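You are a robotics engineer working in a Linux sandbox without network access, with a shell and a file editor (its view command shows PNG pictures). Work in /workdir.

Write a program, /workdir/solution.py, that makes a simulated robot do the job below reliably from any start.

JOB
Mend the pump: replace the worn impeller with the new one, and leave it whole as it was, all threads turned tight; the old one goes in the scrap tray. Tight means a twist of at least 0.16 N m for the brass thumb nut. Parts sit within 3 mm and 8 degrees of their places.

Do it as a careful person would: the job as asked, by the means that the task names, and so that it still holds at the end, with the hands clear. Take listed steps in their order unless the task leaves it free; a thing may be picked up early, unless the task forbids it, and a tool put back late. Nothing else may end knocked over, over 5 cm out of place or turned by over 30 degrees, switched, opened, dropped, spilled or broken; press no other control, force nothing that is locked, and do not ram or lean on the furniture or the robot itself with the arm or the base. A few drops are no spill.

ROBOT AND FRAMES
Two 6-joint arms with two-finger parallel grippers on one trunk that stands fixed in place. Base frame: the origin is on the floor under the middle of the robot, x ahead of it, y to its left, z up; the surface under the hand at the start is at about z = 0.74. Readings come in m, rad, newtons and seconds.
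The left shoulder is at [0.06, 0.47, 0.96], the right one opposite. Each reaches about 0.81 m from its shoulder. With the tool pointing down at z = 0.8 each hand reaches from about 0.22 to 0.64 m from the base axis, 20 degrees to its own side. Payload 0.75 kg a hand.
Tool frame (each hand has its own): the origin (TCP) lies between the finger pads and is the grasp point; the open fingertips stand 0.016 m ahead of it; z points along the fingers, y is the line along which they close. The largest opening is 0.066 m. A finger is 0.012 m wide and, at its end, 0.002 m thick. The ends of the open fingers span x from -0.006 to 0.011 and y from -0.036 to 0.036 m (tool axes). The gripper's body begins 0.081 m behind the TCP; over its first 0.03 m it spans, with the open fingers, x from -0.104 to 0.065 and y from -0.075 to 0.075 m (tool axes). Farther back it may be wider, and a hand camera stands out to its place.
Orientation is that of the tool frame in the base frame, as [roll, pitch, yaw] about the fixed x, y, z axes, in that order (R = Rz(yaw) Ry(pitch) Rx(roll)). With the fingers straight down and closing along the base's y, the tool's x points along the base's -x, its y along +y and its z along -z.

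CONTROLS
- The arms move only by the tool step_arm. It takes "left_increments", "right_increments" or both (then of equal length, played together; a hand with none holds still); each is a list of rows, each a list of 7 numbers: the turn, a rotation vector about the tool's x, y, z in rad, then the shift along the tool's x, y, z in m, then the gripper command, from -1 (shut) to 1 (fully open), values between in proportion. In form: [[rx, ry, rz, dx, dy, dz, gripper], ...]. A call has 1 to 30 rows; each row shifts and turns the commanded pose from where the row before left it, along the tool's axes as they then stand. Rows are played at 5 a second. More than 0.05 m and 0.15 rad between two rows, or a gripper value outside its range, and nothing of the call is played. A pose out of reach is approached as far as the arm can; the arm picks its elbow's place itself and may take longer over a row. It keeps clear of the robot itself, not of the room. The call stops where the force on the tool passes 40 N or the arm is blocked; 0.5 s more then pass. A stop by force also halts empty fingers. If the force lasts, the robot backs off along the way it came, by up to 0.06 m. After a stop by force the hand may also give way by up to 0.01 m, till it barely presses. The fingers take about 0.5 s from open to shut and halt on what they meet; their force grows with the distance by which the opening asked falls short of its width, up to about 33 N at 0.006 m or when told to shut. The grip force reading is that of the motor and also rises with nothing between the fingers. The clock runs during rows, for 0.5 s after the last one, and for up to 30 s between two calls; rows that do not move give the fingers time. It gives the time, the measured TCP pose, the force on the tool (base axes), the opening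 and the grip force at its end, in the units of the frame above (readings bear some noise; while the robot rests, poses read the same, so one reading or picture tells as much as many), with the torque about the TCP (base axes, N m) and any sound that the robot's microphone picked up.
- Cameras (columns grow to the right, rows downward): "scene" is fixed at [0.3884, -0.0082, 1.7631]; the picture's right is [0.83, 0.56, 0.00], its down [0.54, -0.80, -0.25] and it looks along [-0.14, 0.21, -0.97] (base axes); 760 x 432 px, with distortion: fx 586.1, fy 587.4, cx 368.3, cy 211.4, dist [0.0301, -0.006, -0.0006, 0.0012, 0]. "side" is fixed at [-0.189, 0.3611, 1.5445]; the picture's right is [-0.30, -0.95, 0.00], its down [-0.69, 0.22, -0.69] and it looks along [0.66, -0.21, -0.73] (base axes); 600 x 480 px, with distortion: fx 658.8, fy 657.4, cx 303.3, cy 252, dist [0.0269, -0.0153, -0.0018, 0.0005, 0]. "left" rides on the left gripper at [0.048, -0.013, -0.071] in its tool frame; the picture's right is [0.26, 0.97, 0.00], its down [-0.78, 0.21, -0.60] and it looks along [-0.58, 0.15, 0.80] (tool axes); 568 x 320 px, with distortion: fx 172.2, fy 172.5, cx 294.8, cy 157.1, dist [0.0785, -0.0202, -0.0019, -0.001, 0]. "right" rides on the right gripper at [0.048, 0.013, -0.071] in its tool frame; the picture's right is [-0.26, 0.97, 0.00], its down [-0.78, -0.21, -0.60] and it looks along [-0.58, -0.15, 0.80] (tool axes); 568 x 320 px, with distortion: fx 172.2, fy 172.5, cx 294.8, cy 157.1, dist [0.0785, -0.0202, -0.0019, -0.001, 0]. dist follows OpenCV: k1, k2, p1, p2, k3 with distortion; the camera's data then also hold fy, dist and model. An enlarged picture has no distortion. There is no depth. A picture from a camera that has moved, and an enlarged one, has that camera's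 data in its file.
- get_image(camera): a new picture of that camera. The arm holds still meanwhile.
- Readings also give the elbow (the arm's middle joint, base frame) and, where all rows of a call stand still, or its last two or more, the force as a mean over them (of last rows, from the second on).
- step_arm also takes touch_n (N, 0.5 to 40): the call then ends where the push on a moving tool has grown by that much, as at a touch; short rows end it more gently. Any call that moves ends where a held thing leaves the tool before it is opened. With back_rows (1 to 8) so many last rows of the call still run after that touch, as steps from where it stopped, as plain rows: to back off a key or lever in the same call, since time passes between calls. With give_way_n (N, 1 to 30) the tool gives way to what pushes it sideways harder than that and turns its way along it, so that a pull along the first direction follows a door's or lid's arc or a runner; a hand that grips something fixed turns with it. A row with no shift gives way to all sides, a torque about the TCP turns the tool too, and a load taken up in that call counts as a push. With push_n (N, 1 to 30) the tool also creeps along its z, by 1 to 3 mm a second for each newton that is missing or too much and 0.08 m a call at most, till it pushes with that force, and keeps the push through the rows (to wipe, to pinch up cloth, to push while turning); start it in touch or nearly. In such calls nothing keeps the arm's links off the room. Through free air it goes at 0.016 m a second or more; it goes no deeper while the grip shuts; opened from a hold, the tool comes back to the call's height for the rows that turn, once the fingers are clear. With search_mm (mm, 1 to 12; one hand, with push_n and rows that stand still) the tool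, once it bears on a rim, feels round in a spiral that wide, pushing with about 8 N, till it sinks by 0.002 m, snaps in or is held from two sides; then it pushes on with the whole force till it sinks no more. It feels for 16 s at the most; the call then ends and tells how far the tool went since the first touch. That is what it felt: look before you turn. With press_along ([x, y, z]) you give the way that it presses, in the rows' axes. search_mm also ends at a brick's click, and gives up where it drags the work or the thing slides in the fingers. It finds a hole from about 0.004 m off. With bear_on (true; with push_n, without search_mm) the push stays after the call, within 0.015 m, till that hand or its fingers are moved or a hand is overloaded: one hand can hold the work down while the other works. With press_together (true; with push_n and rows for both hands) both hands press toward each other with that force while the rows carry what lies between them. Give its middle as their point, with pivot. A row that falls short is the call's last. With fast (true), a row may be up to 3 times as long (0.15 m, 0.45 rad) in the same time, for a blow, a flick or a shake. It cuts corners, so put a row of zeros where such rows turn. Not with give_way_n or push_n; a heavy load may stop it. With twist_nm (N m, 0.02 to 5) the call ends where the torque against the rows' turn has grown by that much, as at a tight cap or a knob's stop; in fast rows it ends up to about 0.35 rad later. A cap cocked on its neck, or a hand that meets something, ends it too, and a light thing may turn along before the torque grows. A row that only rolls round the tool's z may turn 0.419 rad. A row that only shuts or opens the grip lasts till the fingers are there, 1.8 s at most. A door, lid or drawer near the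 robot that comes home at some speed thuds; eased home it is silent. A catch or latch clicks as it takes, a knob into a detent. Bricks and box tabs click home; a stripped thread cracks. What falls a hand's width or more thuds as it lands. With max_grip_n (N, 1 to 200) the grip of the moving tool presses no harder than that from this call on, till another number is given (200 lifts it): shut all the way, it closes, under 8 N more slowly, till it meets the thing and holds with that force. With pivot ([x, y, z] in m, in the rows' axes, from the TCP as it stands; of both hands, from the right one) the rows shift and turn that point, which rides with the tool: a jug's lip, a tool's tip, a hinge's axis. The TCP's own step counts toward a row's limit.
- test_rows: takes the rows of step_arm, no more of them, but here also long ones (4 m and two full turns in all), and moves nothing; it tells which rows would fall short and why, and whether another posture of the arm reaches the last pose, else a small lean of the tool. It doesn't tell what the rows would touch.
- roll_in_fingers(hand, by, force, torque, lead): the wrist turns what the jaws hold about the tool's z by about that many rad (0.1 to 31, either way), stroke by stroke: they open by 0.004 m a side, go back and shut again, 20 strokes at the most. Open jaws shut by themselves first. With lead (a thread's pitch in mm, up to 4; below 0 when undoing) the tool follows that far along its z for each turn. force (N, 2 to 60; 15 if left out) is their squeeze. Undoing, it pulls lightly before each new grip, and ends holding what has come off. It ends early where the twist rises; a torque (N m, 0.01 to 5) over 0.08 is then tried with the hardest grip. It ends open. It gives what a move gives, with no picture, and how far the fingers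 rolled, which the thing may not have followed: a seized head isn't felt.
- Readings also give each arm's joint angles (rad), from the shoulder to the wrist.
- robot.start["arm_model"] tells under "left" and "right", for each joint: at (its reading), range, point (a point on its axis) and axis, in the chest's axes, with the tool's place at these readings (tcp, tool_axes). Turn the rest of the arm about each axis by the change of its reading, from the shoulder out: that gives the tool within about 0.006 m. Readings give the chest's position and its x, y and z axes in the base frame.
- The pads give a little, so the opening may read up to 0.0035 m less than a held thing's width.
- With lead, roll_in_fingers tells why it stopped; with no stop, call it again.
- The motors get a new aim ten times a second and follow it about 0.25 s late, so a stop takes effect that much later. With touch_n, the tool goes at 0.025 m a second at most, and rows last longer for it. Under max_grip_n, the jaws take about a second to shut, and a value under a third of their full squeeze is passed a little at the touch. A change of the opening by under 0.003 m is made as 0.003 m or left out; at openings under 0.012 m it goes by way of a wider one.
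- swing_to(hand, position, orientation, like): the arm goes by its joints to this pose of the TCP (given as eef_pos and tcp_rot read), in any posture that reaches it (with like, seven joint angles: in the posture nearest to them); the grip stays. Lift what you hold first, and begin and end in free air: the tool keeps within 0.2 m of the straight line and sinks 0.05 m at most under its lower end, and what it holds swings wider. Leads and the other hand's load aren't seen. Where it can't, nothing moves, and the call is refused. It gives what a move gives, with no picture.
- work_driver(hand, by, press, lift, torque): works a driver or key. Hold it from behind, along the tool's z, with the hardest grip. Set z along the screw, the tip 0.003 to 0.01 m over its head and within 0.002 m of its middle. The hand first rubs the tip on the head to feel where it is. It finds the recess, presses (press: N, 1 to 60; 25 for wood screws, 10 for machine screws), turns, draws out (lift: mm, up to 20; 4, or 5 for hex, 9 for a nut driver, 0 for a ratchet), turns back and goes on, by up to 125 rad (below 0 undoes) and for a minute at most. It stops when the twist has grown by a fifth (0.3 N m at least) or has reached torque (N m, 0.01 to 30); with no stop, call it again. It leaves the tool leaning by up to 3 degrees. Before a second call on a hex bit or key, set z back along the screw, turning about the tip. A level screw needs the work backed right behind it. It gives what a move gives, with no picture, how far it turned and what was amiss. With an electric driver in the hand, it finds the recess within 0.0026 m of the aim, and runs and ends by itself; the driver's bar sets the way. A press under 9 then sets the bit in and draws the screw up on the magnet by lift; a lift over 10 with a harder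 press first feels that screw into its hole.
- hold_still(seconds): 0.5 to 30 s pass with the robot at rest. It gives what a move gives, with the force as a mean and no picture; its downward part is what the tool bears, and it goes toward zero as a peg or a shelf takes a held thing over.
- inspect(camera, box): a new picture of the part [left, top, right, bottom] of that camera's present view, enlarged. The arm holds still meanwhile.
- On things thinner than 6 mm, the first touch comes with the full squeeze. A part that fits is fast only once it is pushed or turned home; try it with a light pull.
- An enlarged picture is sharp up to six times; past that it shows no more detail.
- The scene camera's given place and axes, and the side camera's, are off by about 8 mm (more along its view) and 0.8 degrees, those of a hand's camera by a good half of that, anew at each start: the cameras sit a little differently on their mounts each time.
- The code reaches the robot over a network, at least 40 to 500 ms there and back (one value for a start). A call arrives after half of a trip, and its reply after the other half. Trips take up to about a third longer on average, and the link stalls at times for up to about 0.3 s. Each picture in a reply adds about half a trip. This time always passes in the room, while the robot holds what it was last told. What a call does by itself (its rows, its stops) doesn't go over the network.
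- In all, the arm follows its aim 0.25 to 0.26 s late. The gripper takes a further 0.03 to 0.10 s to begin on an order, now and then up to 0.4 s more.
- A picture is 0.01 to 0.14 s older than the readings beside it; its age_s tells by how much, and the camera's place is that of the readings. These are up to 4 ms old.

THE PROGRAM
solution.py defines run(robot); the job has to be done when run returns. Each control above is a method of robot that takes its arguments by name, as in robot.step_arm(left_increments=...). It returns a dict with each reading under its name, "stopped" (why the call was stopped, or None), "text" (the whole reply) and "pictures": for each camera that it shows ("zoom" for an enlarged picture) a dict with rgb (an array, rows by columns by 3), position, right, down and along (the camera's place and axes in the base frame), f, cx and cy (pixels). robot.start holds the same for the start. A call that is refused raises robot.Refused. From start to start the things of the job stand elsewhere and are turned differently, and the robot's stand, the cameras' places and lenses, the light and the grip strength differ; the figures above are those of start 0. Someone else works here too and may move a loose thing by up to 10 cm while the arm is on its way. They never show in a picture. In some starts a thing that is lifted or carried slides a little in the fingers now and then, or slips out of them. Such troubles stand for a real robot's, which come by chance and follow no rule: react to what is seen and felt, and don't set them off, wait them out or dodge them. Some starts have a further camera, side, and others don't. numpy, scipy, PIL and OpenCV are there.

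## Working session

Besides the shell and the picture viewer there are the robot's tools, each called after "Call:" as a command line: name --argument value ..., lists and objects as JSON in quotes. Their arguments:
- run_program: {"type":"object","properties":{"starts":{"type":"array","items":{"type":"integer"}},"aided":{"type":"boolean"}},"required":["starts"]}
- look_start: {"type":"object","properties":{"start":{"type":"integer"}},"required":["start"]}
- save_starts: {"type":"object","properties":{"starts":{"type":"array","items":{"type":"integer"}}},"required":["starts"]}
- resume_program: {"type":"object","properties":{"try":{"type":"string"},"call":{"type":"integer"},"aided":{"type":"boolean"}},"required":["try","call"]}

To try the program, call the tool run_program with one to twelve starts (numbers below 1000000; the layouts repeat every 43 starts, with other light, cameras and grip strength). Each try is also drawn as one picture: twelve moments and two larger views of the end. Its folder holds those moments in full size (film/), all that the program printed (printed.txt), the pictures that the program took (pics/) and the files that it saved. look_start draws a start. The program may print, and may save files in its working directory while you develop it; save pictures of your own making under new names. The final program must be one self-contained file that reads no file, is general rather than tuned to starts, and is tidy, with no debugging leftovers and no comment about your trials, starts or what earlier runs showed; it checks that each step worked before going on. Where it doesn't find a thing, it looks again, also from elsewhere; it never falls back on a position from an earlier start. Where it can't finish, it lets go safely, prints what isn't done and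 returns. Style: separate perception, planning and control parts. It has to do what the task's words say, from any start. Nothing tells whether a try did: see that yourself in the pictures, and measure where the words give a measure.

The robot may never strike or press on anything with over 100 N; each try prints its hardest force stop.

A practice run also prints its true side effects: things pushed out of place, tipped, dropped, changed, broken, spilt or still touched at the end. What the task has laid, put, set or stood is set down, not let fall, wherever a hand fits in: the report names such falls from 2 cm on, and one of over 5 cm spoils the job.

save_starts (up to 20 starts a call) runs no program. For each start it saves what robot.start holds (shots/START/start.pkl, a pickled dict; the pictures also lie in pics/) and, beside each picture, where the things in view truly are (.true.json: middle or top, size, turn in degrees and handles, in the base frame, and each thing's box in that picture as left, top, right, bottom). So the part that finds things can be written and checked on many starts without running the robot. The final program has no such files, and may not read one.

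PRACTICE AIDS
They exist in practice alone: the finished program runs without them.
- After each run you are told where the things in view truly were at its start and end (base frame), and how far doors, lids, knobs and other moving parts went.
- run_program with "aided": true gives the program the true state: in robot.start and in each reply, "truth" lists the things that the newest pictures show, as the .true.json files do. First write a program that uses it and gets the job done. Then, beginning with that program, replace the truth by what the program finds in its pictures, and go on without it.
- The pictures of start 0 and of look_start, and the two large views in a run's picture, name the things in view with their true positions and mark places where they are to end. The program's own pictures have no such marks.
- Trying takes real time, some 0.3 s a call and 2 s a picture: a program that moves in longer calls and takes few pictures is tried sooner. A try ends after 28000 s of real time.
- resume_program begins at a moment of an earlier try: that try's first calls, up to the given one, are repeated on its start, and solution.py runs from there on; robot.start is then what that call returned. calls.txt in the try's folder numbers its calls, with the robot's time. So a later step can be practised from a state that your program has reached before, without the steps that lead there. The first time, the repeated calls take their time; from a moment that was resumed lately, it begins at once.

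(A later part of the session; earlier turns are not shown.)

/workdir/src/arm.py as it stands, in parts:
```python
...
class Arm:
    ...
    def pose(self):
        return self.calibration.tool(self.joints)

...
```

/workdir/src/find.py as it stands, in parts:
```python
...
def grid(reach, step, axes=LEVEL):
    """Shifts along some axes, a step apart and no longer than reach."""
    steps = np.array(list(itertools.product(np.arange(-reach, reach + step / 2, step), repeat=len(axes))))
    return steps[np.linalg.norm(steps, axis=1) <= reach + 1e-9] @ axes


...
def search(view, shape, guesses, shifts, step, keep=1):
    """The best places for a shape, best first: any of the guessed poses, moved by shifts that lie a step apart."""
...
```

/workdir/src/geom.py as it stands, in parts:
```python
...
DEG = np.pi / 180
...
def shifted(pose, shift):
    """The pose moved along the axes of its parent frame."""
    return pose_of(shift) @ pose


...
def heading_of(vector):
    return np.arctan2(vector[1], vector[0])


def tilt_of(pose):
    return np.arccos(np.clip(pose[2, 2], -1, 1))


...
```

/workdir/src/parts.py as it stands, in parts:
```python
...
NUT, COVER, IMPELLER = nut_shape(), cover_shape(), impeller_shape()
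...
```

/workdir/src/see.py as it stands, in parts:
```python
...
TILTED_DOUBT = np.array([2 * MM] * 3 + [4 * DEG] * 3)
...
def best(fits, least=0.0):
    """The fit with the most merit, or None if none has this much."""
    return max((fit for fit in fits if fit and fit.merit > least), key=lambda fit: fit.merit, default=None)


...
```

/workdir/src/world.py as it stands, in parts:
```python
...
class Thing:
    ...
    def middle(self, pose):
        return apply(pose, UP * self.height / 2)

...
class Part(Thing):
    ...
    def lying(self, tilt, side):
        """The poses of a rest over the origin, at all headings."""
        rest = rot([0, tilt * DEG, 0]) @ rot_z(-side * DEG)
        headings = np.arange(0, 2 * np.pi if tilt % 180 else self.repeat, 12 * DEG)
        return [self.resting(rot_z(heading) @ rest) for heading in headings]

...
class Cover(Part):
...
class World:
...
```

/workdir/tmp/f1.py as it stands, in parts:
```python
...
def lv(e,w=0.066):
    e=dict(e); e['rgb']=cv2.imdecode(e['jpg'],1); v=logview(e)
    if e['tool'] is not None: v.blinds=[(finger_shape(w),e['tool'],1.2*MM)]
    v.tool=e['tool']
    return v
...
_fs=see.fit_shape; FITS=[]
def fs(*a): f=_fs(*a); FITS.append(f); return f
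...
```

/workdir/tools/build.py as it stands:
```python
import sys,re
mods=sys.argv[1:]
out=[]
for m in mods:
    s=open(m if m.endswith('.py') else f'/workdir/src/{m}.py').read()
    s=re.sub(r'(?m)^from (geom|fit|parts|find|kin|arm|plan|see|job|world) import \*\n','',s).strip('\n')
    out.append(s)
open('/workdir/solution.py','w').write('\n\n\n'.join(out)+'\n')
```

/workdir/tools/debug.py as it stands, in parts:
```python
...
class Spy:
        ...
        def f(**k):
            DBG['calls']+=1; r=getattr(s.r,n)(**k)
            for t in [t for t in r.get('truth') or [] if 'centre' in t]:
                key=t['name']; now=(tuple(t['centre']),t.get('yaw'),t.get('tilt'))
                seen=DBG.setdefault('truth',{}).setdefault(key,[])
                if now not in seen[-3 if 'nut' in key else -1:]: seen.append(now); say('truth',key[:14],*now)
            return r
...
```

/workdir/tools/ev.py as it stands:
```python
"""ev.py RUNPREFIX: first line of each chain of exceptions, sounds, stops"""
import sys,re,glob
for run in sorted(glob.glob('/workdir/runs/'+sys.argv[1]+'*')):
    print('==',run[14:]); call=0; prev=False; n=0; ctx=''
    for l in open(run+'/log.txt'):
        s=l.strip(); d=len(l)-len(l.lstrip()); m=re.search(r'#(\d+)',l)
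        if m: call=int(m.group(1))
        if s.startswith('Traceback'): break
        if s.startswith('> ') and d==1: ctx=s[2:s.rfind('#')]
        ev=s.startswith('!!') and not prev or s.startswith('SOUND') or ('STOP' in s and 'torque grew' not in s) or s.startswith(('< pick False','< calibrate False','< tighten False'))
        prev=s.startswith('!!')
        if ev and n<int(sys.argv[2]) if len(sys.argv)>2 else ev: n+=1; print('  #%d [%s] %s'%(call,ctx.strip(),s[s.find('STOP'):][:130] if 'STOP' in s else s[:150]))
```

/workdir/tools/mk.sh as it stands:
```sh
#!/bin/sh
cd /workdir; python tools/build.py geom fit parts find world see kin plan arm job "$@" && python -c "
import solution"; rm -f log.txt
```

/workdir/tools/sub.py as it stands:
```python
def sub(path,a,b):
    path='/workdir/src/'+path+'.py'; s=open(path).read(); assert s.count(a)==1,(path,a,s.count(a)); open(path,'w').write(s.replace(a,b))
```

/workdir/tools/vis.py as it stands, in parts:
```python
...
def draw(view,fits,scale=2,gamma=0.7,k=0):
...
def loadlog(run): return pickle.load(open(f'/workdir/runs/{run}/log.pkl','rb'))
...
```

```bash
cd /workdir; python - <<'E'
import sys; sys.path.insert(0,'tools')
from sub import sub
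sub('world','''    rests = [(124, 43), (124, -43), (124, 72), (124, -72), (133, 130), (133, -130), (180, 0)]
''','''    rests = [(124, side) for side in (-72, -58, -43, 43, 58, 72)] + [(133, -130), (133, 130), (180, 0)]
''')
E
cd tmp; cat f1a.txt | tail -3; pkill -f f1.py; (timeout 550 python f1.py 36 40 > f1a.txt 2>&1 &); timeout 550 python f1.py 34; sleep 30; cat f1a.txt
```

```text
34 90 hand no  [362.3 118.5 768.8] tilt 123 sup 0.51 ['0.38@0', '0.37@2', '0.36@1', '0.35@5', '0.35@4'] 26s
36 91 fixed OK  [438.1 244.6 766.9] tilt 125 sup 0.68 ['0.68@0', '0.47@5', '0.34@3', '0.32@1', '0.32@2'] 28s
36 95 hand no  [438.2 243.2 766.3] tilt 125 sup 0.55 ['0.54@5', '0.45@2', '0.42@0', '0.41@1', '0.36@3'] 49s
34 80 fixed no  [485.5 122.9 807.3] tilt 51 sup 0.38 ['0.38@3', '0.31@1', '0.29@0', '0.29@5', '0.28@2'] 47s
34 83 fixed no  [489.1 122.5 768.5] tilt 120 sup 0.51 ['0.44@0', '0.38@5', '0.38@2', '0.36@1', '0.34@4'] 46s
34 87 hand no  [528.    1.6 764.4] tilt 128 sup 0.45 ['0.42@0', '0.42@4', '0.34@1', '0.32@5', '0.31@3'] 48s
34 90 hand no  [362.3 118.5 768.8] tilt 123 sup 0.51 ['0.38@0', '0.37@2', '0.36@1', '0.35@5', '0.35@4'] 35s
36 91 fixed OK  [438.1 244.6 766.9] tilt 125 sup 0.68 ['0.68@0', '0.47@5', '0.34@3', '0.32@1', '0.32@2'] 51s
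36 95 hand no  [438.2 243.2 766.3] tilt 125 sup 0.55 ['0.54@5', '0.45@2', '0.42@0', '0.41@1', '0.36@3'] 45s
36 98 hand no  [441.7 233.9 768.6] tilt 126 sup 0.45 ['0.39@3', '0.37@0', '0.37@1', '0.35@2', '0.34@5'] 42s
40 85 fixed OK  [461.2 200.6 766.7] tilt 125 sup 0.67 ['0.62@0', '0.37@1', '0.34@5', '0.34@4', '0.33@2'] 57s
```

View /workdir/tmp/v.png

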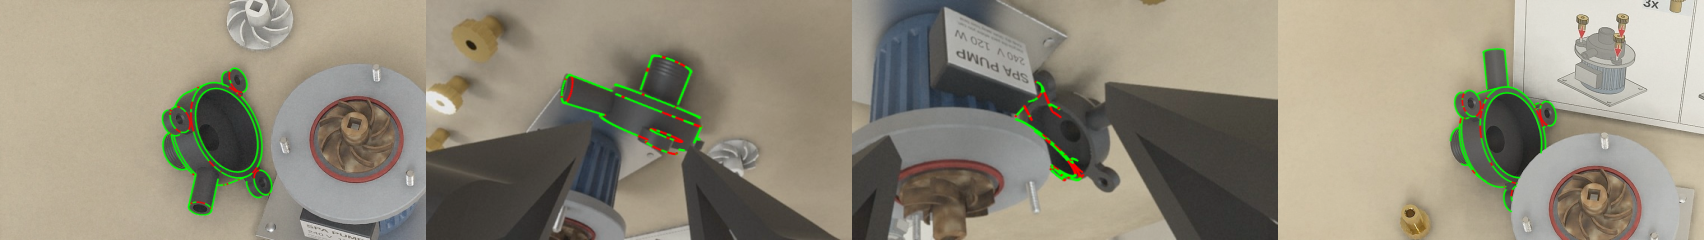

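```bash
cd /workdir; sleep 1; python - <<'E'
import sys; sys.path[:0]=['/workdir/tmp']
from f1 import *
D=loadlog('029_start34'); c=Cover(); ims=[]
for k in (80,83):
    v=lv(D['log'][k])
    for r in [(124,s) for s in (-72,-58,-43,43,58,72)]+[(120,s) for s in (-58,58)]:
        G=[shifted(p,[.489,.125,.74]) for p in c.lying(*r)]
        g=search(v,COVER,G,grid(.02,.003),.003)[0]; f=_fs([v],COVER,g,TILTED_DOUBT,12)
        n=f.pose[2,:3]; print(k,r,'%.2f m %.2f t%.0f side %.0f'%(f.support,f.merit,tilt_of(f.pose)/DEG,heading_of(-n)/DEG),c.middle(f.pose).round(3))
    ims.append(v.rgb)
cv2.imwrite('/workdir/tmp/v1.png',np.hstack([cv2.resize(i,(640,400))[:,:,::-1] for i in ims]))
E
```

```text
Traceback (most recent call last):
  File "<stdin>", line 8, in <module>
NameError: name '_fs' is not defined. Did you mean: 'fs'?
```

View /workdir/tmp/v1.png

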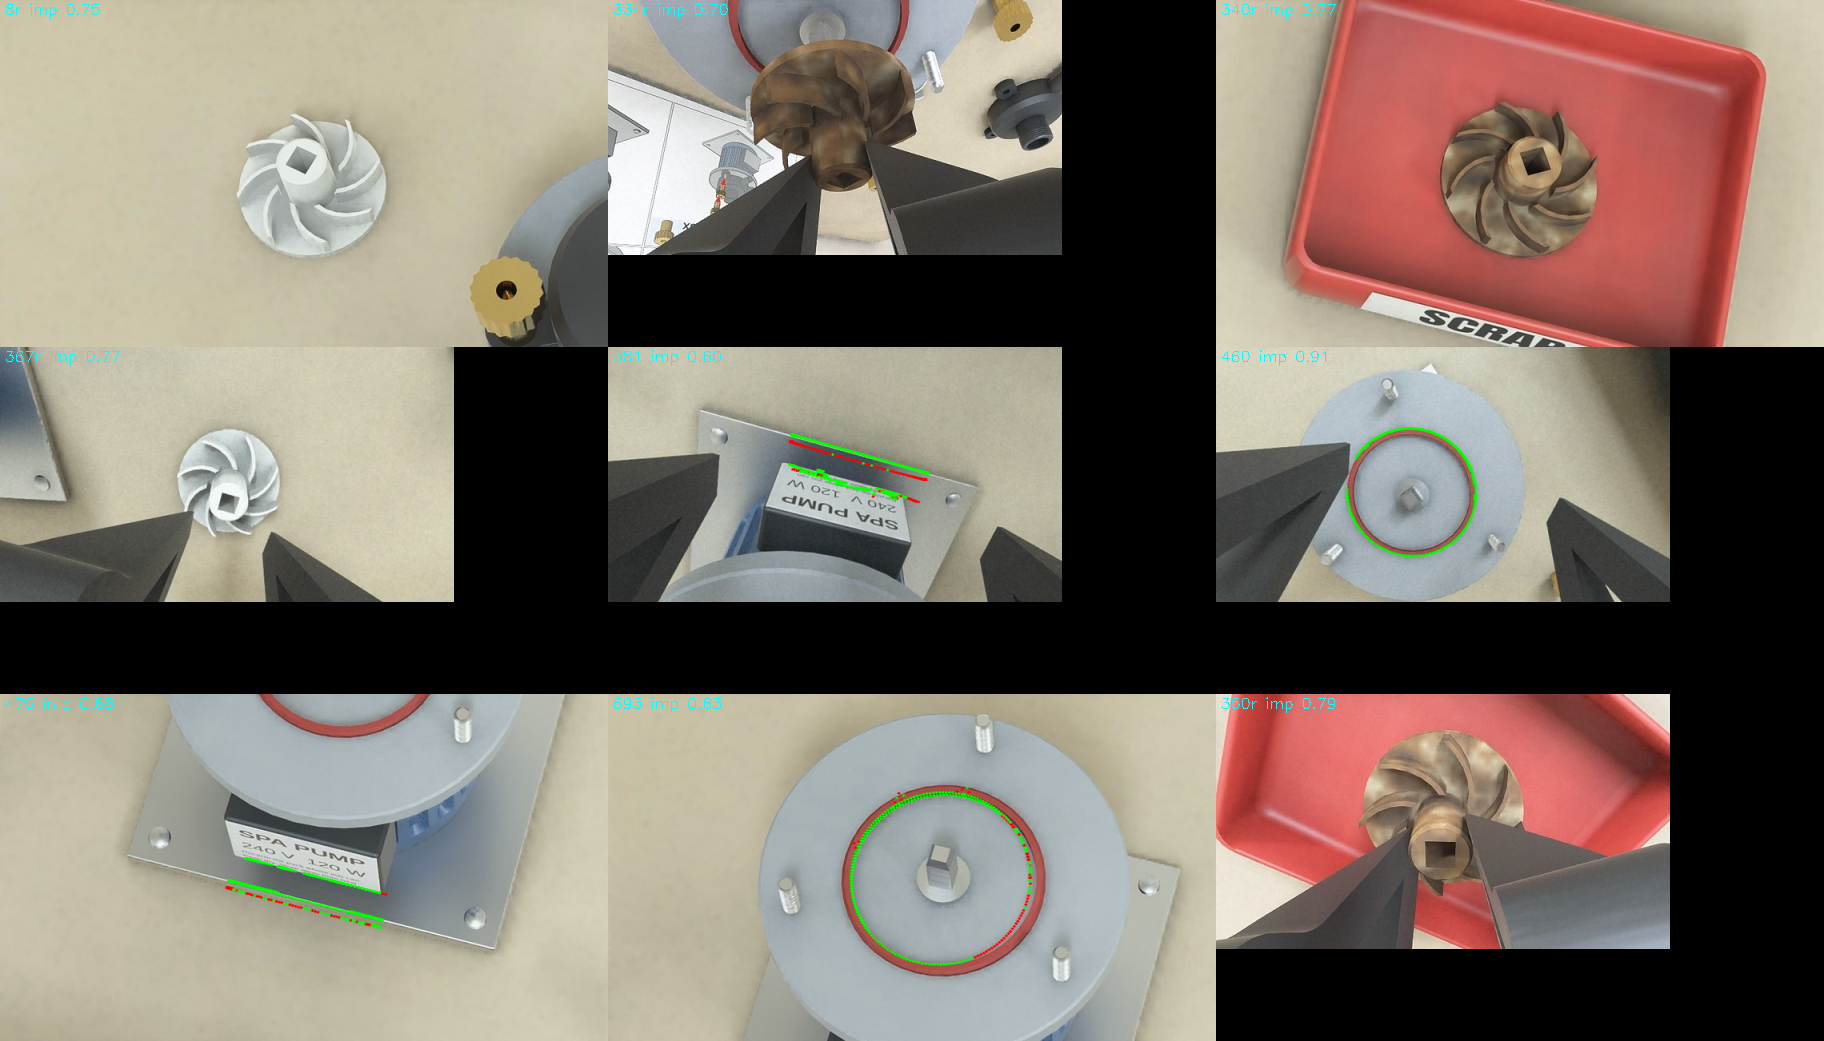

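```bash
cd /workdir; python - <<'E'
import sys; sys.path[:0]=['/workdir/tmp']
from f1 import *
D=loadlog('029_start34'); c=Cover(); ims=[]
for k in (80,83):
    v=lv(D['log'][k]); F=[]
    for r in [(124,s) for s in (-72,-58,-43,43,58,72)]+[(120,s) for s in (-90,90,-150,150,180)]:
        G=[shifted(p,[.489,.125,.74]) for p in c.lying(*r)]
        g=search(v,COVER,G,grid(.02,.003),.003)[0]; f=fs([v],COVER,g,TILTED_DOUBT,12); F.append(f)
        n=f.pose[2,:3]; print(k,r,'%.2f m %.2f t%.0f side %.0f'%(f.support,f.merit,tilt_of(f.pose)/DEG,heading_of(-n)/DEG),c.middle(f.pose).round(3))
    ims.append(draw(v,[best(F)],1,.8))
cv2.imwrite('/workdir/tmp/v1.png',np.hstack([cv2.resize(i,(640,400)) for i in ims]))
E
```

```text
80 (124, -72) 0.45 m 0.45 t124 side -69 [0.488 0.133 0.767]
80 (124, -58) 0.50 m 0.50 t124 side -55 [0.488 0.133 0.766]
80 (124, -43) 0.65 m 0.65 t123 side -46 [0.488 0.133 0.767]
80 (124, 43) 0.43 m 0.43 t124 side 42 [0.488 0.133 0.767]
80 (124, 58) 0.44 m 0.44 t124 side 61 [0.488 0.133 0.767]
80 (124, 72) 0.51 m 0.51 t124 side 69 [0.488 0.133 0.766]
80 (120, -90) 0.44 m 0.44 t124 side -94 [0.488 0.131 0.773]
80 (120, 90) 0.44 m 0.44 t124 side 92 [0.488 0.131 0.773]
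80 (120, -150) 0.42 m 0.42 t123 side -146 [0.488 0.13  0.781]
80 (120, 150) 0.44 m 0.44 t123 side 146 [0.488 0.13  0.781]
80 (120, 180) 0.44 m 0.44 t123 side -176 [0.487 0.129 0.784]
83 (124, -72) 0.47 m 0.47 t123 side -69 [0.486 0.131 0.77 ]
83 (124, -58) 0.54 m 0.54 t123 side -49 [0.486 0.131 0.77 ]
83 (124, -43) 0.57 m 0.57 t123 side -46 [0.487 0.132 0.769]
83 (124, 43) 0.47 m 0.47 t123 side 43 [0.486 0.131 0.77 ]
83 (124, 58) 0.47 m 0.47 t123 side 56 [0.486 0.131 0.77 ]
83 (124, 72) 0.47 m 0.47 t120 side 75 [0.483 0.112 0.769]
83 (120, -90) 0.47 m 0.47 t123 side -88 [0.478 0.125 0.777]
83 (120, 90) 0.49 m 0.49 t123 side 90 [0.478 0.125 0.778]
83 (120, -150) 0.32 m 0.32 t120 side -148 [0.506 0.128 0.792]
83 (120, 150) 0.37 m 0.37 t123 side 146 [0.507 0.131 0.793]
83 (120, 180) 0.38 m 0.38 t123 side -174 [0.503 0.128 0.798]
```

View /workdir/tmp/v1.png

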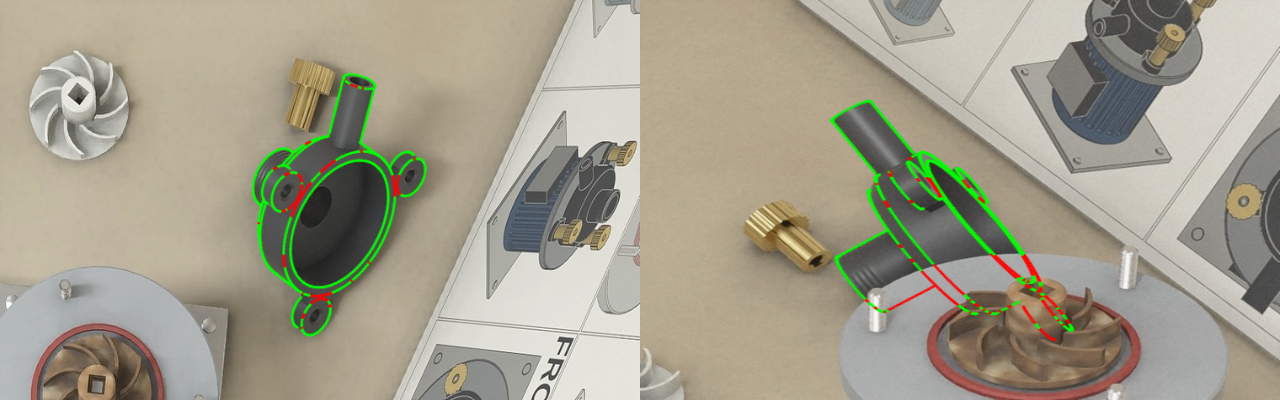

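```bash
cd /workdir
tools/mk.sh tools/debug.py; rm -rf old/src_031; cp -r src old/src_031
```

```text
(no output)
```

Call:
run_program --starts '[53,54,55,56,57,58,59,60,61,62,63,64]'

```text
start 53: the program ran to its end; ended at 3321 s after 1638 calls; force stops 0; side effects: none; picture: runs/031_start53/film.png
truly, at the start (base frame, m): new impeller middle [0.568, 0.191, 0.754], turned 165.0 degrees; black pump cover middle [0.374, -0.05, 0.872], turned -90.0 degrees; brass thumb nut middle [0.431, -0.05, 0.868], turned -90.0 degrees; brass thumb nut middle [0.357, -0.003, 0.868], turned -90.0 degrees; brass thumb nut middle [0.357, -0.097, 0.868], turned -90.0 degrees; worn impeller middle [0.379, -0.05, 0.861], turned -90.0 degrees; pump scrap top [0.389, -0.35, 0.744], turned -90.0 degrees; spa pump leaflet middle [0.584, -0.173, 0.873], turned -94.0 degrees; scrap tray middle [0.389, -0.35, 0.757], turned -90.0 degrees
truly, at the end (base frame, m): new impeller middle [0.379, -0.05, 0.861], turned 90.0 degrees; black pump cover middle [0.374, -0.051, 0.872], turned -90.0 degrees; brass thumb nut middle [0.431, -0.05, 0.868], turned 143.0 degrees; brass thumb nut middle [0.357, -0.003, 0.868], turned 141.0 degrees; brass thumb nut middle [0.357, -0.097, 0.868], turned -130.0 degrees; worn impeller middle [0.39, -0.348, 0.758], turned -166.0 degrees; pump scrap top [0.389, -0.35, 0.744], turned -90.0 degrees; scrap tray middle [0.389, -0.35, 0.757], turned -90.0 degrees
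The pump is mended, and the worn impeller lies in the scrap tray.
calls 1638 cpu 150

start 54: the program ran to its end; ended at 3331 s after 1614 calls; force stops 0; side effects: none; picture: runs/031_start54/film.png
truly, at the start (base frame, m): new impeller middle [0.464, 0.134, 0.754], turned 166.0 degrees; black pump cover middle [0.374, 0.0, 0.872], turned -90.0 degrees; brass thumb nut middle [0.431, 0.0, 0.868], turned -90.0 degrees; brass thumb nut middle [0.357, 0.047, 0.868], turned -90.0 degrees; brass thumb nut middle [0.357, -0.047, 0.868], turned -90.0 degrees; worn impeller middle [0.379, 0.0, 0.861], turned -90.0 degrees; pump scrap top [0.389, -0.3, 0.744], turned -90.0 degrees; scrap tray middle [0.389, -0.3, 0.757], turned -90.0 degrees
truly, at the end (base frame, m): new impeller middle [0.379, 0.0, 0.861], turned 180.0 degrees; black pump cover middle [0.374, -0.001, 0.872], turned -90.0 degrees; brass thumb nut middle [0.431, 0.0, 0.868], turned 93.0 degrees; brass thumb nut middle [0.357, 0.047, 0.868], turned -128.0 degrees; brass thumb nut middle [0.357, -0.047, 0.868], turned -161.0 degrees; worn impeller middle [0.39, -0.298, 0.758], turned -121.0 degrees; pump scrap top [0.389, -0.3, 0.744], turned -90.0 degrees; scrap tray middle [0.389, -0.3, 0.757], turned -90.0 degrees
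The pump is mended, and the worn impeller lies in the scrap tray.
calls 1614 cpu 157

start 55: the program ran to its end; ended at 3725 s after 1704 calls; force stops 0; side effects: none; picture: runs/031_start55/film.png
truly, at the start (base frame, m): new impeller middle [0.428, 0.276, 0.754], turned 87.0 degrees; black pump cover middle [0.374, 0.05, 0.872], turned -90.0 degrees; brass thumb nut middle [0.431, 0.05, 0.868], turned -90.0 degrees; brass thumb nut middle [0.357, 0.097, 0.868], turned -90.0 degrees; brass thumb nut middle [0.357, 0.003, 0.868], turned -90.0 degrees; worn impeller middle [0.379, 0.05, 0.861], turned -90.0 degrees; pump scrap top [0.389, -0.25, 0.744], turned -90.0 degrees; spa pump leaflet middle [0.593, 0.114, 0.873], turned -91.0 degrees; scrap tray middle [0.389, -0.25, 0.757], turned -90.0 degrees
truly, at the end (base frame, m): new impeller middle [0.379, 0.05, 0.861], turned -1.0 degrees; black pump cover middle [0.374, 0.049, 0.872], turned -89.0 degrees; brass thumb nut middle [0.431, 0.05, 0.868], turned 132.0 degrees; brass thumb nut middle [0.357, 0.097, 0.868], turned -37.0 degrees; brass thumb nut middle [0.357, 0.003, 0.868], turned 140.0 degrees; worn impeller middle [0.392, -0.248, 0.758], turned -166.0 degrees; pump scrap top [0.389, -0.25, 0.744], turned -90.0 degrees; scrap tray middle [0.389, -0.25, 0.757], turned -90.0 degrees
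The pump is mended, and the worn impeller lies in the scrap tray.
calls 1704 cpu 202

start 56: the program ran to its end; ended at 2963 s after 1578 calls; force stops 0; side effects: none; picture: runs/031_start56/film.png
truly, at the start (base frame, m): new impeller middle [0.523, 0.397, 0.754], turned -116.0 degrees; black pump cover middle [0.424, 0.15, 0.872], turned -90.0 degrees; brass thumb nut middle [0.481, 0.15, 0.868], turned -90.0 degrees; brass thumb nut middle [0.407, 0.197, 0.868], turned -90.0 degrees; brass thumb nut middle [0.407, 0.103, 0.868], turned -90.0 degrees; worn impeller middle [0.429, 0.15, 0.861], turned -90.0 degrees; pump scrap top [0.439, -0.15, 0.744], turned -90.0 degrees; scrap tray middle [0.439, -0.15, 0.757], turned -90.0 degrees
truly, at the end (base frame, m): new impeller middle [0.429, 0.149, 0.861], turned -91.0 degrees; black pump cover middle [0.424, 0.149, 0.872], turned -90.0 degrees; brass thumb nut middle [0.481, 0.15, 0.868], turned -171.0 degrees; brass thumb nut middle [0.407, 0.197, 0.868], turned 157.0 degrees; brass thumb nut middle [0.407, 0.103, 0.868], turned -113.0 degrees; worn impeller middle [0.44, -0.148, 0.758], turned -165.0 degrees; pump scrap top [0.439, -0.15, 0.744], turned -90.0 degrees
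The pump is mended, and the worn impeller lies in the scrap tray.
calls 1578 cpu 183

start 57: the program ran to its end; ended at 4355 s after 1983 calls; force stops 0; side effects: none; picture: runs/031_start57/film.png
truly, at the start (base frame, m): new impeller middle [0.437, 0.325, 0.754], turned -66.0 degrees; black pump cover middle [0.424, 0.05, 0.872], turned -90.0 degrees; brass thumb nut middle [0.481, 0.05, 0.868], turned -90.0 degrees; brass thumb nut middle [0.407, 0.097, 0.868], turned -90.0 degrees; brass thumb nut middle [0.407, 0.003, 0.868], turned -90.0 degrees; worn impeller middle [0.429, 0.05, 0.861], turned -90.0 degrees; pump scrap top [0.439, -0.25, 0.744], turned -90.0 degrees; scrap tray middle [0.439, -0.25, 0.757], turned -90.0 degrees
truly, at the end (base frame, m): new impeller middle [0.429, 0.049, 0.861], turned -90.0 degrees; black pump cover middle [0.424, 0.05, 0.872], turned -90.0 degrees; brass thumb nut middle [0.481, 0.05, 0.868], turned 126.0 degrees; brass thumb nut middle [0.407, 0.097, 0.868], turned -130.0 degrees; brass thumb nut middle [0.407, 0.003, 0.868], turned 137.0 degrees; worn impeller middle [0.439, -0.249, 0.758], turned -31.0 degrees; pump scrap top [0.439, -0.25, 0.744], turned -90.0 degrees; scrap tray middle [0.439, -0.25, 0.757], turned -90.0 degrees
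The pump is mended, and the worn impeller lies in the scrap tray.
calls 1983 cpu 160

start 58: the program ran to its end; ended at 3182 s after 1170 calls; force stops 0; side effects: none; picture: runs/031_start58/film.png
truly, at the start (base frame, m): new impeller middle [0.398, 0.283, 0.754], turned 23.0 degrees; black pump cover middle [0.374, 0.05, 0.872], turned -90.0 degrees; brass thumb nut middle [0.431, 0.05, 0.868], turned -90.0 degrees; brass thumb nut middle [0.357, 0.097, 0.868], turned -90.0 degrees; brass thumb nut middle [0.357, 0.003, 0.868], turned -90.0 degrees; worn impeller middle [0.379, 0.05, 0.861], turned -90.0 degrees; pump scrap top [0.389, -0.25, 0.744], turned -90.0 degrees; scrap tray middle [0.389, -0.25, 0.757], turned -90.0 degrees; spa pump leaflet middle [0.645, -0.016, 0.873], turned -82.0 degrees
truly, at the end (base frame, m): new impeller middle [0.379, 0.05, 0.861], turned 0.0 degrees; black pump cover middle [0.374, 0.049, 0.872], turned -90.0 degrees; brass thumb nut middle [0.171, 0.016, 0.75], turned 114.0 degrees; brass thumb nut middle [0.392, 0.184, 0.756], turned -116.0 degrees; brass thumb nut middle [0.402, -0.083, 0.756], turned 171.0 degrees; worn impeller middle [0.392, -0.249, 0.758], turned -91.0 degrees; pump scrap top [0.389, -0.25, 0.744], turned -90.0 degrees; scrap tray middle [0.389, -0.25, 0.757], turned -90.0 degrees
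Stopped, because the far nut is not to be found. Not done: screw on the far nut; screw on the left nut; screw on the right nut; tighten the far nut; tighten the left nut; tighten the right nut; retighten the far nut; retighten the left nut; retighten the right nut; check the tray; take the hands clear.
calls 1170 cpu 580

start 59: the program ran to its end; ended at 3227 s after 1623 calls; force stops 0; side effects: none; picture: runs/031_start59/film.png
truly, at the start (base frame, m): new impeller middle [0.37, 0.143, 0.754], turned -41.0 degrees; black pump cover middle [0.374, 0.0, 0.872], turned -90.0 degrees; brass thumb nut middle [0.431, 0.0, 0.868], turned -90.0 degrees; brass thumb nut middle [0.357, 0.047, 0.868], turned -90.0 degrees; brass thumb nut middle [0.357, -0.047, 0.868], turned -90.0 degrees; worn impeller middle [0.379, 0.0, 0.861], turned -90.0 degrees; pump scrap top [0.389, -0.3, 0.744], turned -90.0 degrees; scrap tray middle [0.389, -0.3, 0.757], turned -90.0 degrees
truly, at the end (base frame, m): new impeller middle [0.379, 0.0, 0.861], turned -91.0 degrees; black pump cover middle [0.374, -0.001, 0.872], turned -90.0 degrees; brass thumb nut middle [0.431, 0.0, 0.868], turned 122.0 degrees; brass thumb nut middle [0.357, 0.047, 0.868], turned -175.0 degrees; brass thumb nut middle [0.357, -0.047, 0.868], turned 171.0 degrees; worn impeller middle [0.392, -0.298, 0.758], turned -106.0 degrees; pump scrap top [0.389, -0.3, 0.744], turned -90.0 degrees; scrap tray middle [0.389, -0.3, 0.757], turned -90.0 degrees
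The pump is mended, and the worn impeller lies in the scrap tray.
calls 1623 cpu 158

start 60: the program ran to its end; ended at 3087 s after 1724 calls; force stops 0; side effects: none; picture: runs/031_start60/film.png
truly, at the start (base frame, m): new impeller middle [0.408, -0.185, 0.754], turned -166.0 degrees; black pump cover middle [0.374, -0.05, 0.872], turned -90.0 degrees; brass thumb nut middle [0.431, -0.05, 0.868], turned -90.0 degrees; brass thumb nut middle [0.357, -0.003, 0.868], turned -90.0 degrees; brass thumb nut middle [0.357, -0.097, 0.868], turned -90.0 degrees; worn impeller middle [0.379, -0.05, 0.861], turned -90.0 degrees; pump scrap top [0.389, -0.35, 0.744], turned -90.0 degrees; scrap tray middle [0.389, -0.35, 0.757], turned -90.0 degrees
truly, at the end (base frame, m): new impeller middle [0.379, -0.051, 0.861], turned 180.0 degrees; black pump cover middle [0.374, -0.051, 0.872], turned -90.0 degrees; brass thumb nut middle [0.431, -0.05, 0.868], turned 146.0 degrees; brass thumb nut middle [0.357, -0.003, 0.868], turned 38.0 degrees; brass thumb nut middle [0.357, -0.097, 0.868], turned -142.0 degrees; worn impeller middle [0.39, -0.349, 0.758], turned -165.0 degrees; pump scrap top [0.389, -0.35, 0.744], turned -90.0 degrees; scrap tray middle [0.389, -0.35, 0.757], turned -90.0 degrees
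The pump is mended, and the worn impeller lies in the scrap tray.
calls 1724 cpu 152

start 61: the program ran to its end; ended at 2902 s after 1546 calls; force stops 0; side effects: none; picture: runs/031_start61/film.png
truly, at the start (base frame, m): new impeller middle [0.261, 0.086, 0.754], turned -108.0 degrees; black pump cover middle [0.374, -0.05, 0.872], turned -90.0 degrees; brass thumb nut middle [0.431, -0.05, 0.868], turned -90.0 degrees; brass thumb nut middle [0.357, -0.003, 0.868], turned -90.0 degrees; brass thumb nut middle [0.357, -0.097, 0.868], turned -90.0 degrees; worn impeller middle [0.379, -0.05, 0.861], turned -90.0 degrees; pump scrap top [0.389, -0.35, 0.744], turned -90.0 degrees; scrap tray middle [0.389, -0.35, 0.757], turned -90.0 degrees; spa pump leaflet middle [0.592, -0.006, 0.873], turned -90.0 degrees
truly, at the end (base frame, m): new impeller middle [0.379, -0.05, 0.861], turned 180.0 degrees; black pump cover middle [0.375, -0.051, 0.872], turned -90.0 degrees; brass thumb nut middle [0.431, -0.05, 0.868], turned 18.0 degrees; brass thumb nut middle [0.357, -0.003, 0.868], turned 80.0 degrees; brass thumb nut middle [0.357, -0.097, 0.868], turned -117.0 degrees; worn impeller middle [0.391, -0.35, 0.758], turned -166.0 degrees; pump scrap top [0.389, -0.35, 0.744], turned -90.0 degrees; scrap tray middle [0.389, -0.35, 0.757], turned -90.0 degrees
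The pump is mended, and the worn impeller lies in the scrap tray.
calls 1546 cpu 153

start 62: the program ran to its end; ended at 3123 s after 1740 calls; force stops 0; side effects: none; picture: runs/031_start62/film.png
truly, at the start (base frame, m): new impeller middle [0.442, 0.196, 0.754], turned -9.0 degrees; black pump cover middle [0.374, 0.05, 0.872], turned -90.0 degrees; brass thumb nut middle [0.431, 0.05, 0.868], turned -90.0 degrees; brass thumb nut middle [0.357, 0.097, 0.868], turned -90.0 degrees; brass thumb nut middle [0.357, 0.003, 0.868], turned -90.0 degrees; worn impeller middle [0.379, 0.05, 0.861], turned -90.0 degrees; pump scrap top [0.389, -0.25, 0.744], turned -90.0 degrees; scrap tray middle [0.389, -0.25, 0.757], turned -90.0 degrees; spa pump leaflet middle [0.685, -0.074, 0.873], turned -87.0 degrees
truly, at the end (base frame, m): new impeller middle [0.379, 0.05, 0.861], turned 0.0 degrees; black pump cover middle [0.374, 0.049, 0.872], turned -89.0 degrees; brass thumb nut middle [0.431, 0.05, 0.868], turned 124.0 degrees; brass thumb nut middle [0.357, 0.097, 0.868], turned -144.0 degrees; brass thumb nut middle [0.357, 0.003, 0.868], turned 108.0 degrees; worn impeller middle [0.395, -0.247, 0.758], turned -165.0 degrees; pump scrap top [0.389, -0.25, 0.744], turned -90.0 degrees; scrap tray middle [0.389, -0.25, 0.757], turned -90.0 degrees
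The pump is mended, and the worn impeller lies in the scrap tray.
calls 1740 cpu 156

start 63: the program ran to its end; ended at 2829 s after 1407 calls; force stops 0; side effects: none; picture: runs/031_start63/film.png
truly, at the start (base frame, m): new impeller middle [0.395, 0.257, 0.754], turned -69.0 degrees; black pump cover middle [0.374, 0.1, 0.872], turned -90.0 degrees; brass thumb nut middle [0.431, 0.1, 0.868], turned -90.0 degrees; brass thumb nut middle [0.357, 0.147, 0.868], turned -90.0 degrees; brass thumb nut middle [0.357, 0.053, 0.868], turned -90.0 degrees; worn impeller middle [0.379, 0.1, 0.861], turned -90.0 degrees; pump scrap top [0.389, -0.2, 0.744], turned -90.0 degrees; scrap tray middle [0.389, -0.2, 0.757], turned -90.0 degrees; spa pump leaflet middle [0.572, 0.062, 0.873], turned -88.0 degrees
truly, at the end (base frame, m): new impeller middle [0.379, 0.1, 0.861], turned -90.0 degrees; black pump cover middle [0.374, 0.099, 0.872], turned -90.0 degrees; brass thumb nut middle [0.431, 0.1, 0.868], turned -113.0 degrees; brass thumb nut middle [0.357, 0.147, 0.868], turned -128.0 degrees; brass thumb nut middle [0.357, 0.053, 0.868], turned -147.0 degrees; worn impeller middle [0.391, -0.199, 0.758], turned -150.0 degrees; pump scrap top [0.389, -0.2, 0.744], turned -90.0 degrees
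The pump is mended, and the worn impeller lies in the scrap tray.
calls 1407 cpu 156

start 64: the program ran to its end; ended at 3438 s after 1715 calls; force stops 0; side effects: none; picture: runs/031_start64/film.png
truly, at the start (base frame, m): new impeller middle [0.229, 0.039, 0.754], turned 165.0 degrees; black pump cover middle [0.374, 0.0, 0.872], turned -90.0 degrees; brass thumb nut middle [0.431, 0.0, 0.868], turned -90.0 degrees; brass thumb nut middle [0.357, 0.047, 0.868], turned -90.0 degrees; brass thumb nut middle [0.357, -0.047, 0.868], turned -90.0 degrees; worn impeller middle [0.379, 0.0, 0.861], turned -90.0 degrees; pump scrap top [0.389, -0.3, 0.744], turned -90.0 degrees; scrap tray middle [0.389, -0.3, 0.757], turned -90.0 degrees; spa pump leaflet middle [0.63, 0.056, 0.873], turned -85.0 degrees
truly, at the end (base frame, m): new impeller middle [0.379, -0.001, 0.861], turned -90.0 degrees; black pump cover middle [0.374, 0.0, 0.872], turned -89.0 degrees; brass thumb nut middle [0.431, 0.0, 0.868], turned 78.0 degrees; brass thumb nut middle [0.357, 0.047, 0.868], turned -126.0 degrees; brass thumb nut middle [0.357, -0.047, 0.868], turned -162.0 degrees; worn impeller middle [0.394, -0.298, 0.758], turned -105.0 degrees; pump scrap top [0.389, -0.3, 0.744], turned -90.0 degrees; scrap tray middle [0.389, -0.3, 0.757], turned -90.0 degrees
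The pump is mended, and the worn impeller lies in the scrap tray.
calls 1715 cpu 159
```

```bash
cd /workdir; python tools/ev.py 031 2>&1 | cut -c1-190 | head -50; grep -n "STEP 11" runs/031_start58/log.txt
```

```text
== 031_start53
== 031_start54
== 031_start55
  #1031 [bring  left nut] STOP stopped in row 5 (left hand): the held thing left the tool; the commanded pose is now the measured one
  #1031 [bring  left nut] !! travel Mishap the left nut left the fingers
== 031_start56
  #609 [pick  worn impeller Carry(3.784e-07 right [-1.7 3.0 32.8 y120 t180.0] 0.0176 True None)] !! locate Mishap the worn impeller is not where it was
== 031_start57
  #803 [pick  worn impeller Carry(2.703 right [-1.1 -1.8 34.8 y60 t150.0] 0.0176 True None)] !! pick Mishap the worn impeller did not come along
== 031_start58
  #884 [bring  far nut] STOP stopped in row 6 (left hand): the held thing left the tool; the commanded pose is now the measured one
  #884 [bring  far nut] SOUND heard: thud
  #884 [bring  far nut] !! travel Mishap the far nut left the fingers
  #1155 [seek right  far nut [ 0.423 -0.018  0.74 ] 0.15] !! find Impasse the far nut is not to be found
== 031_start59
== 031_start60
== 031_start61
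== 031_start62
== 031_start63
== 031_start64
1409:STEP 11 screw on the far nut #861
```

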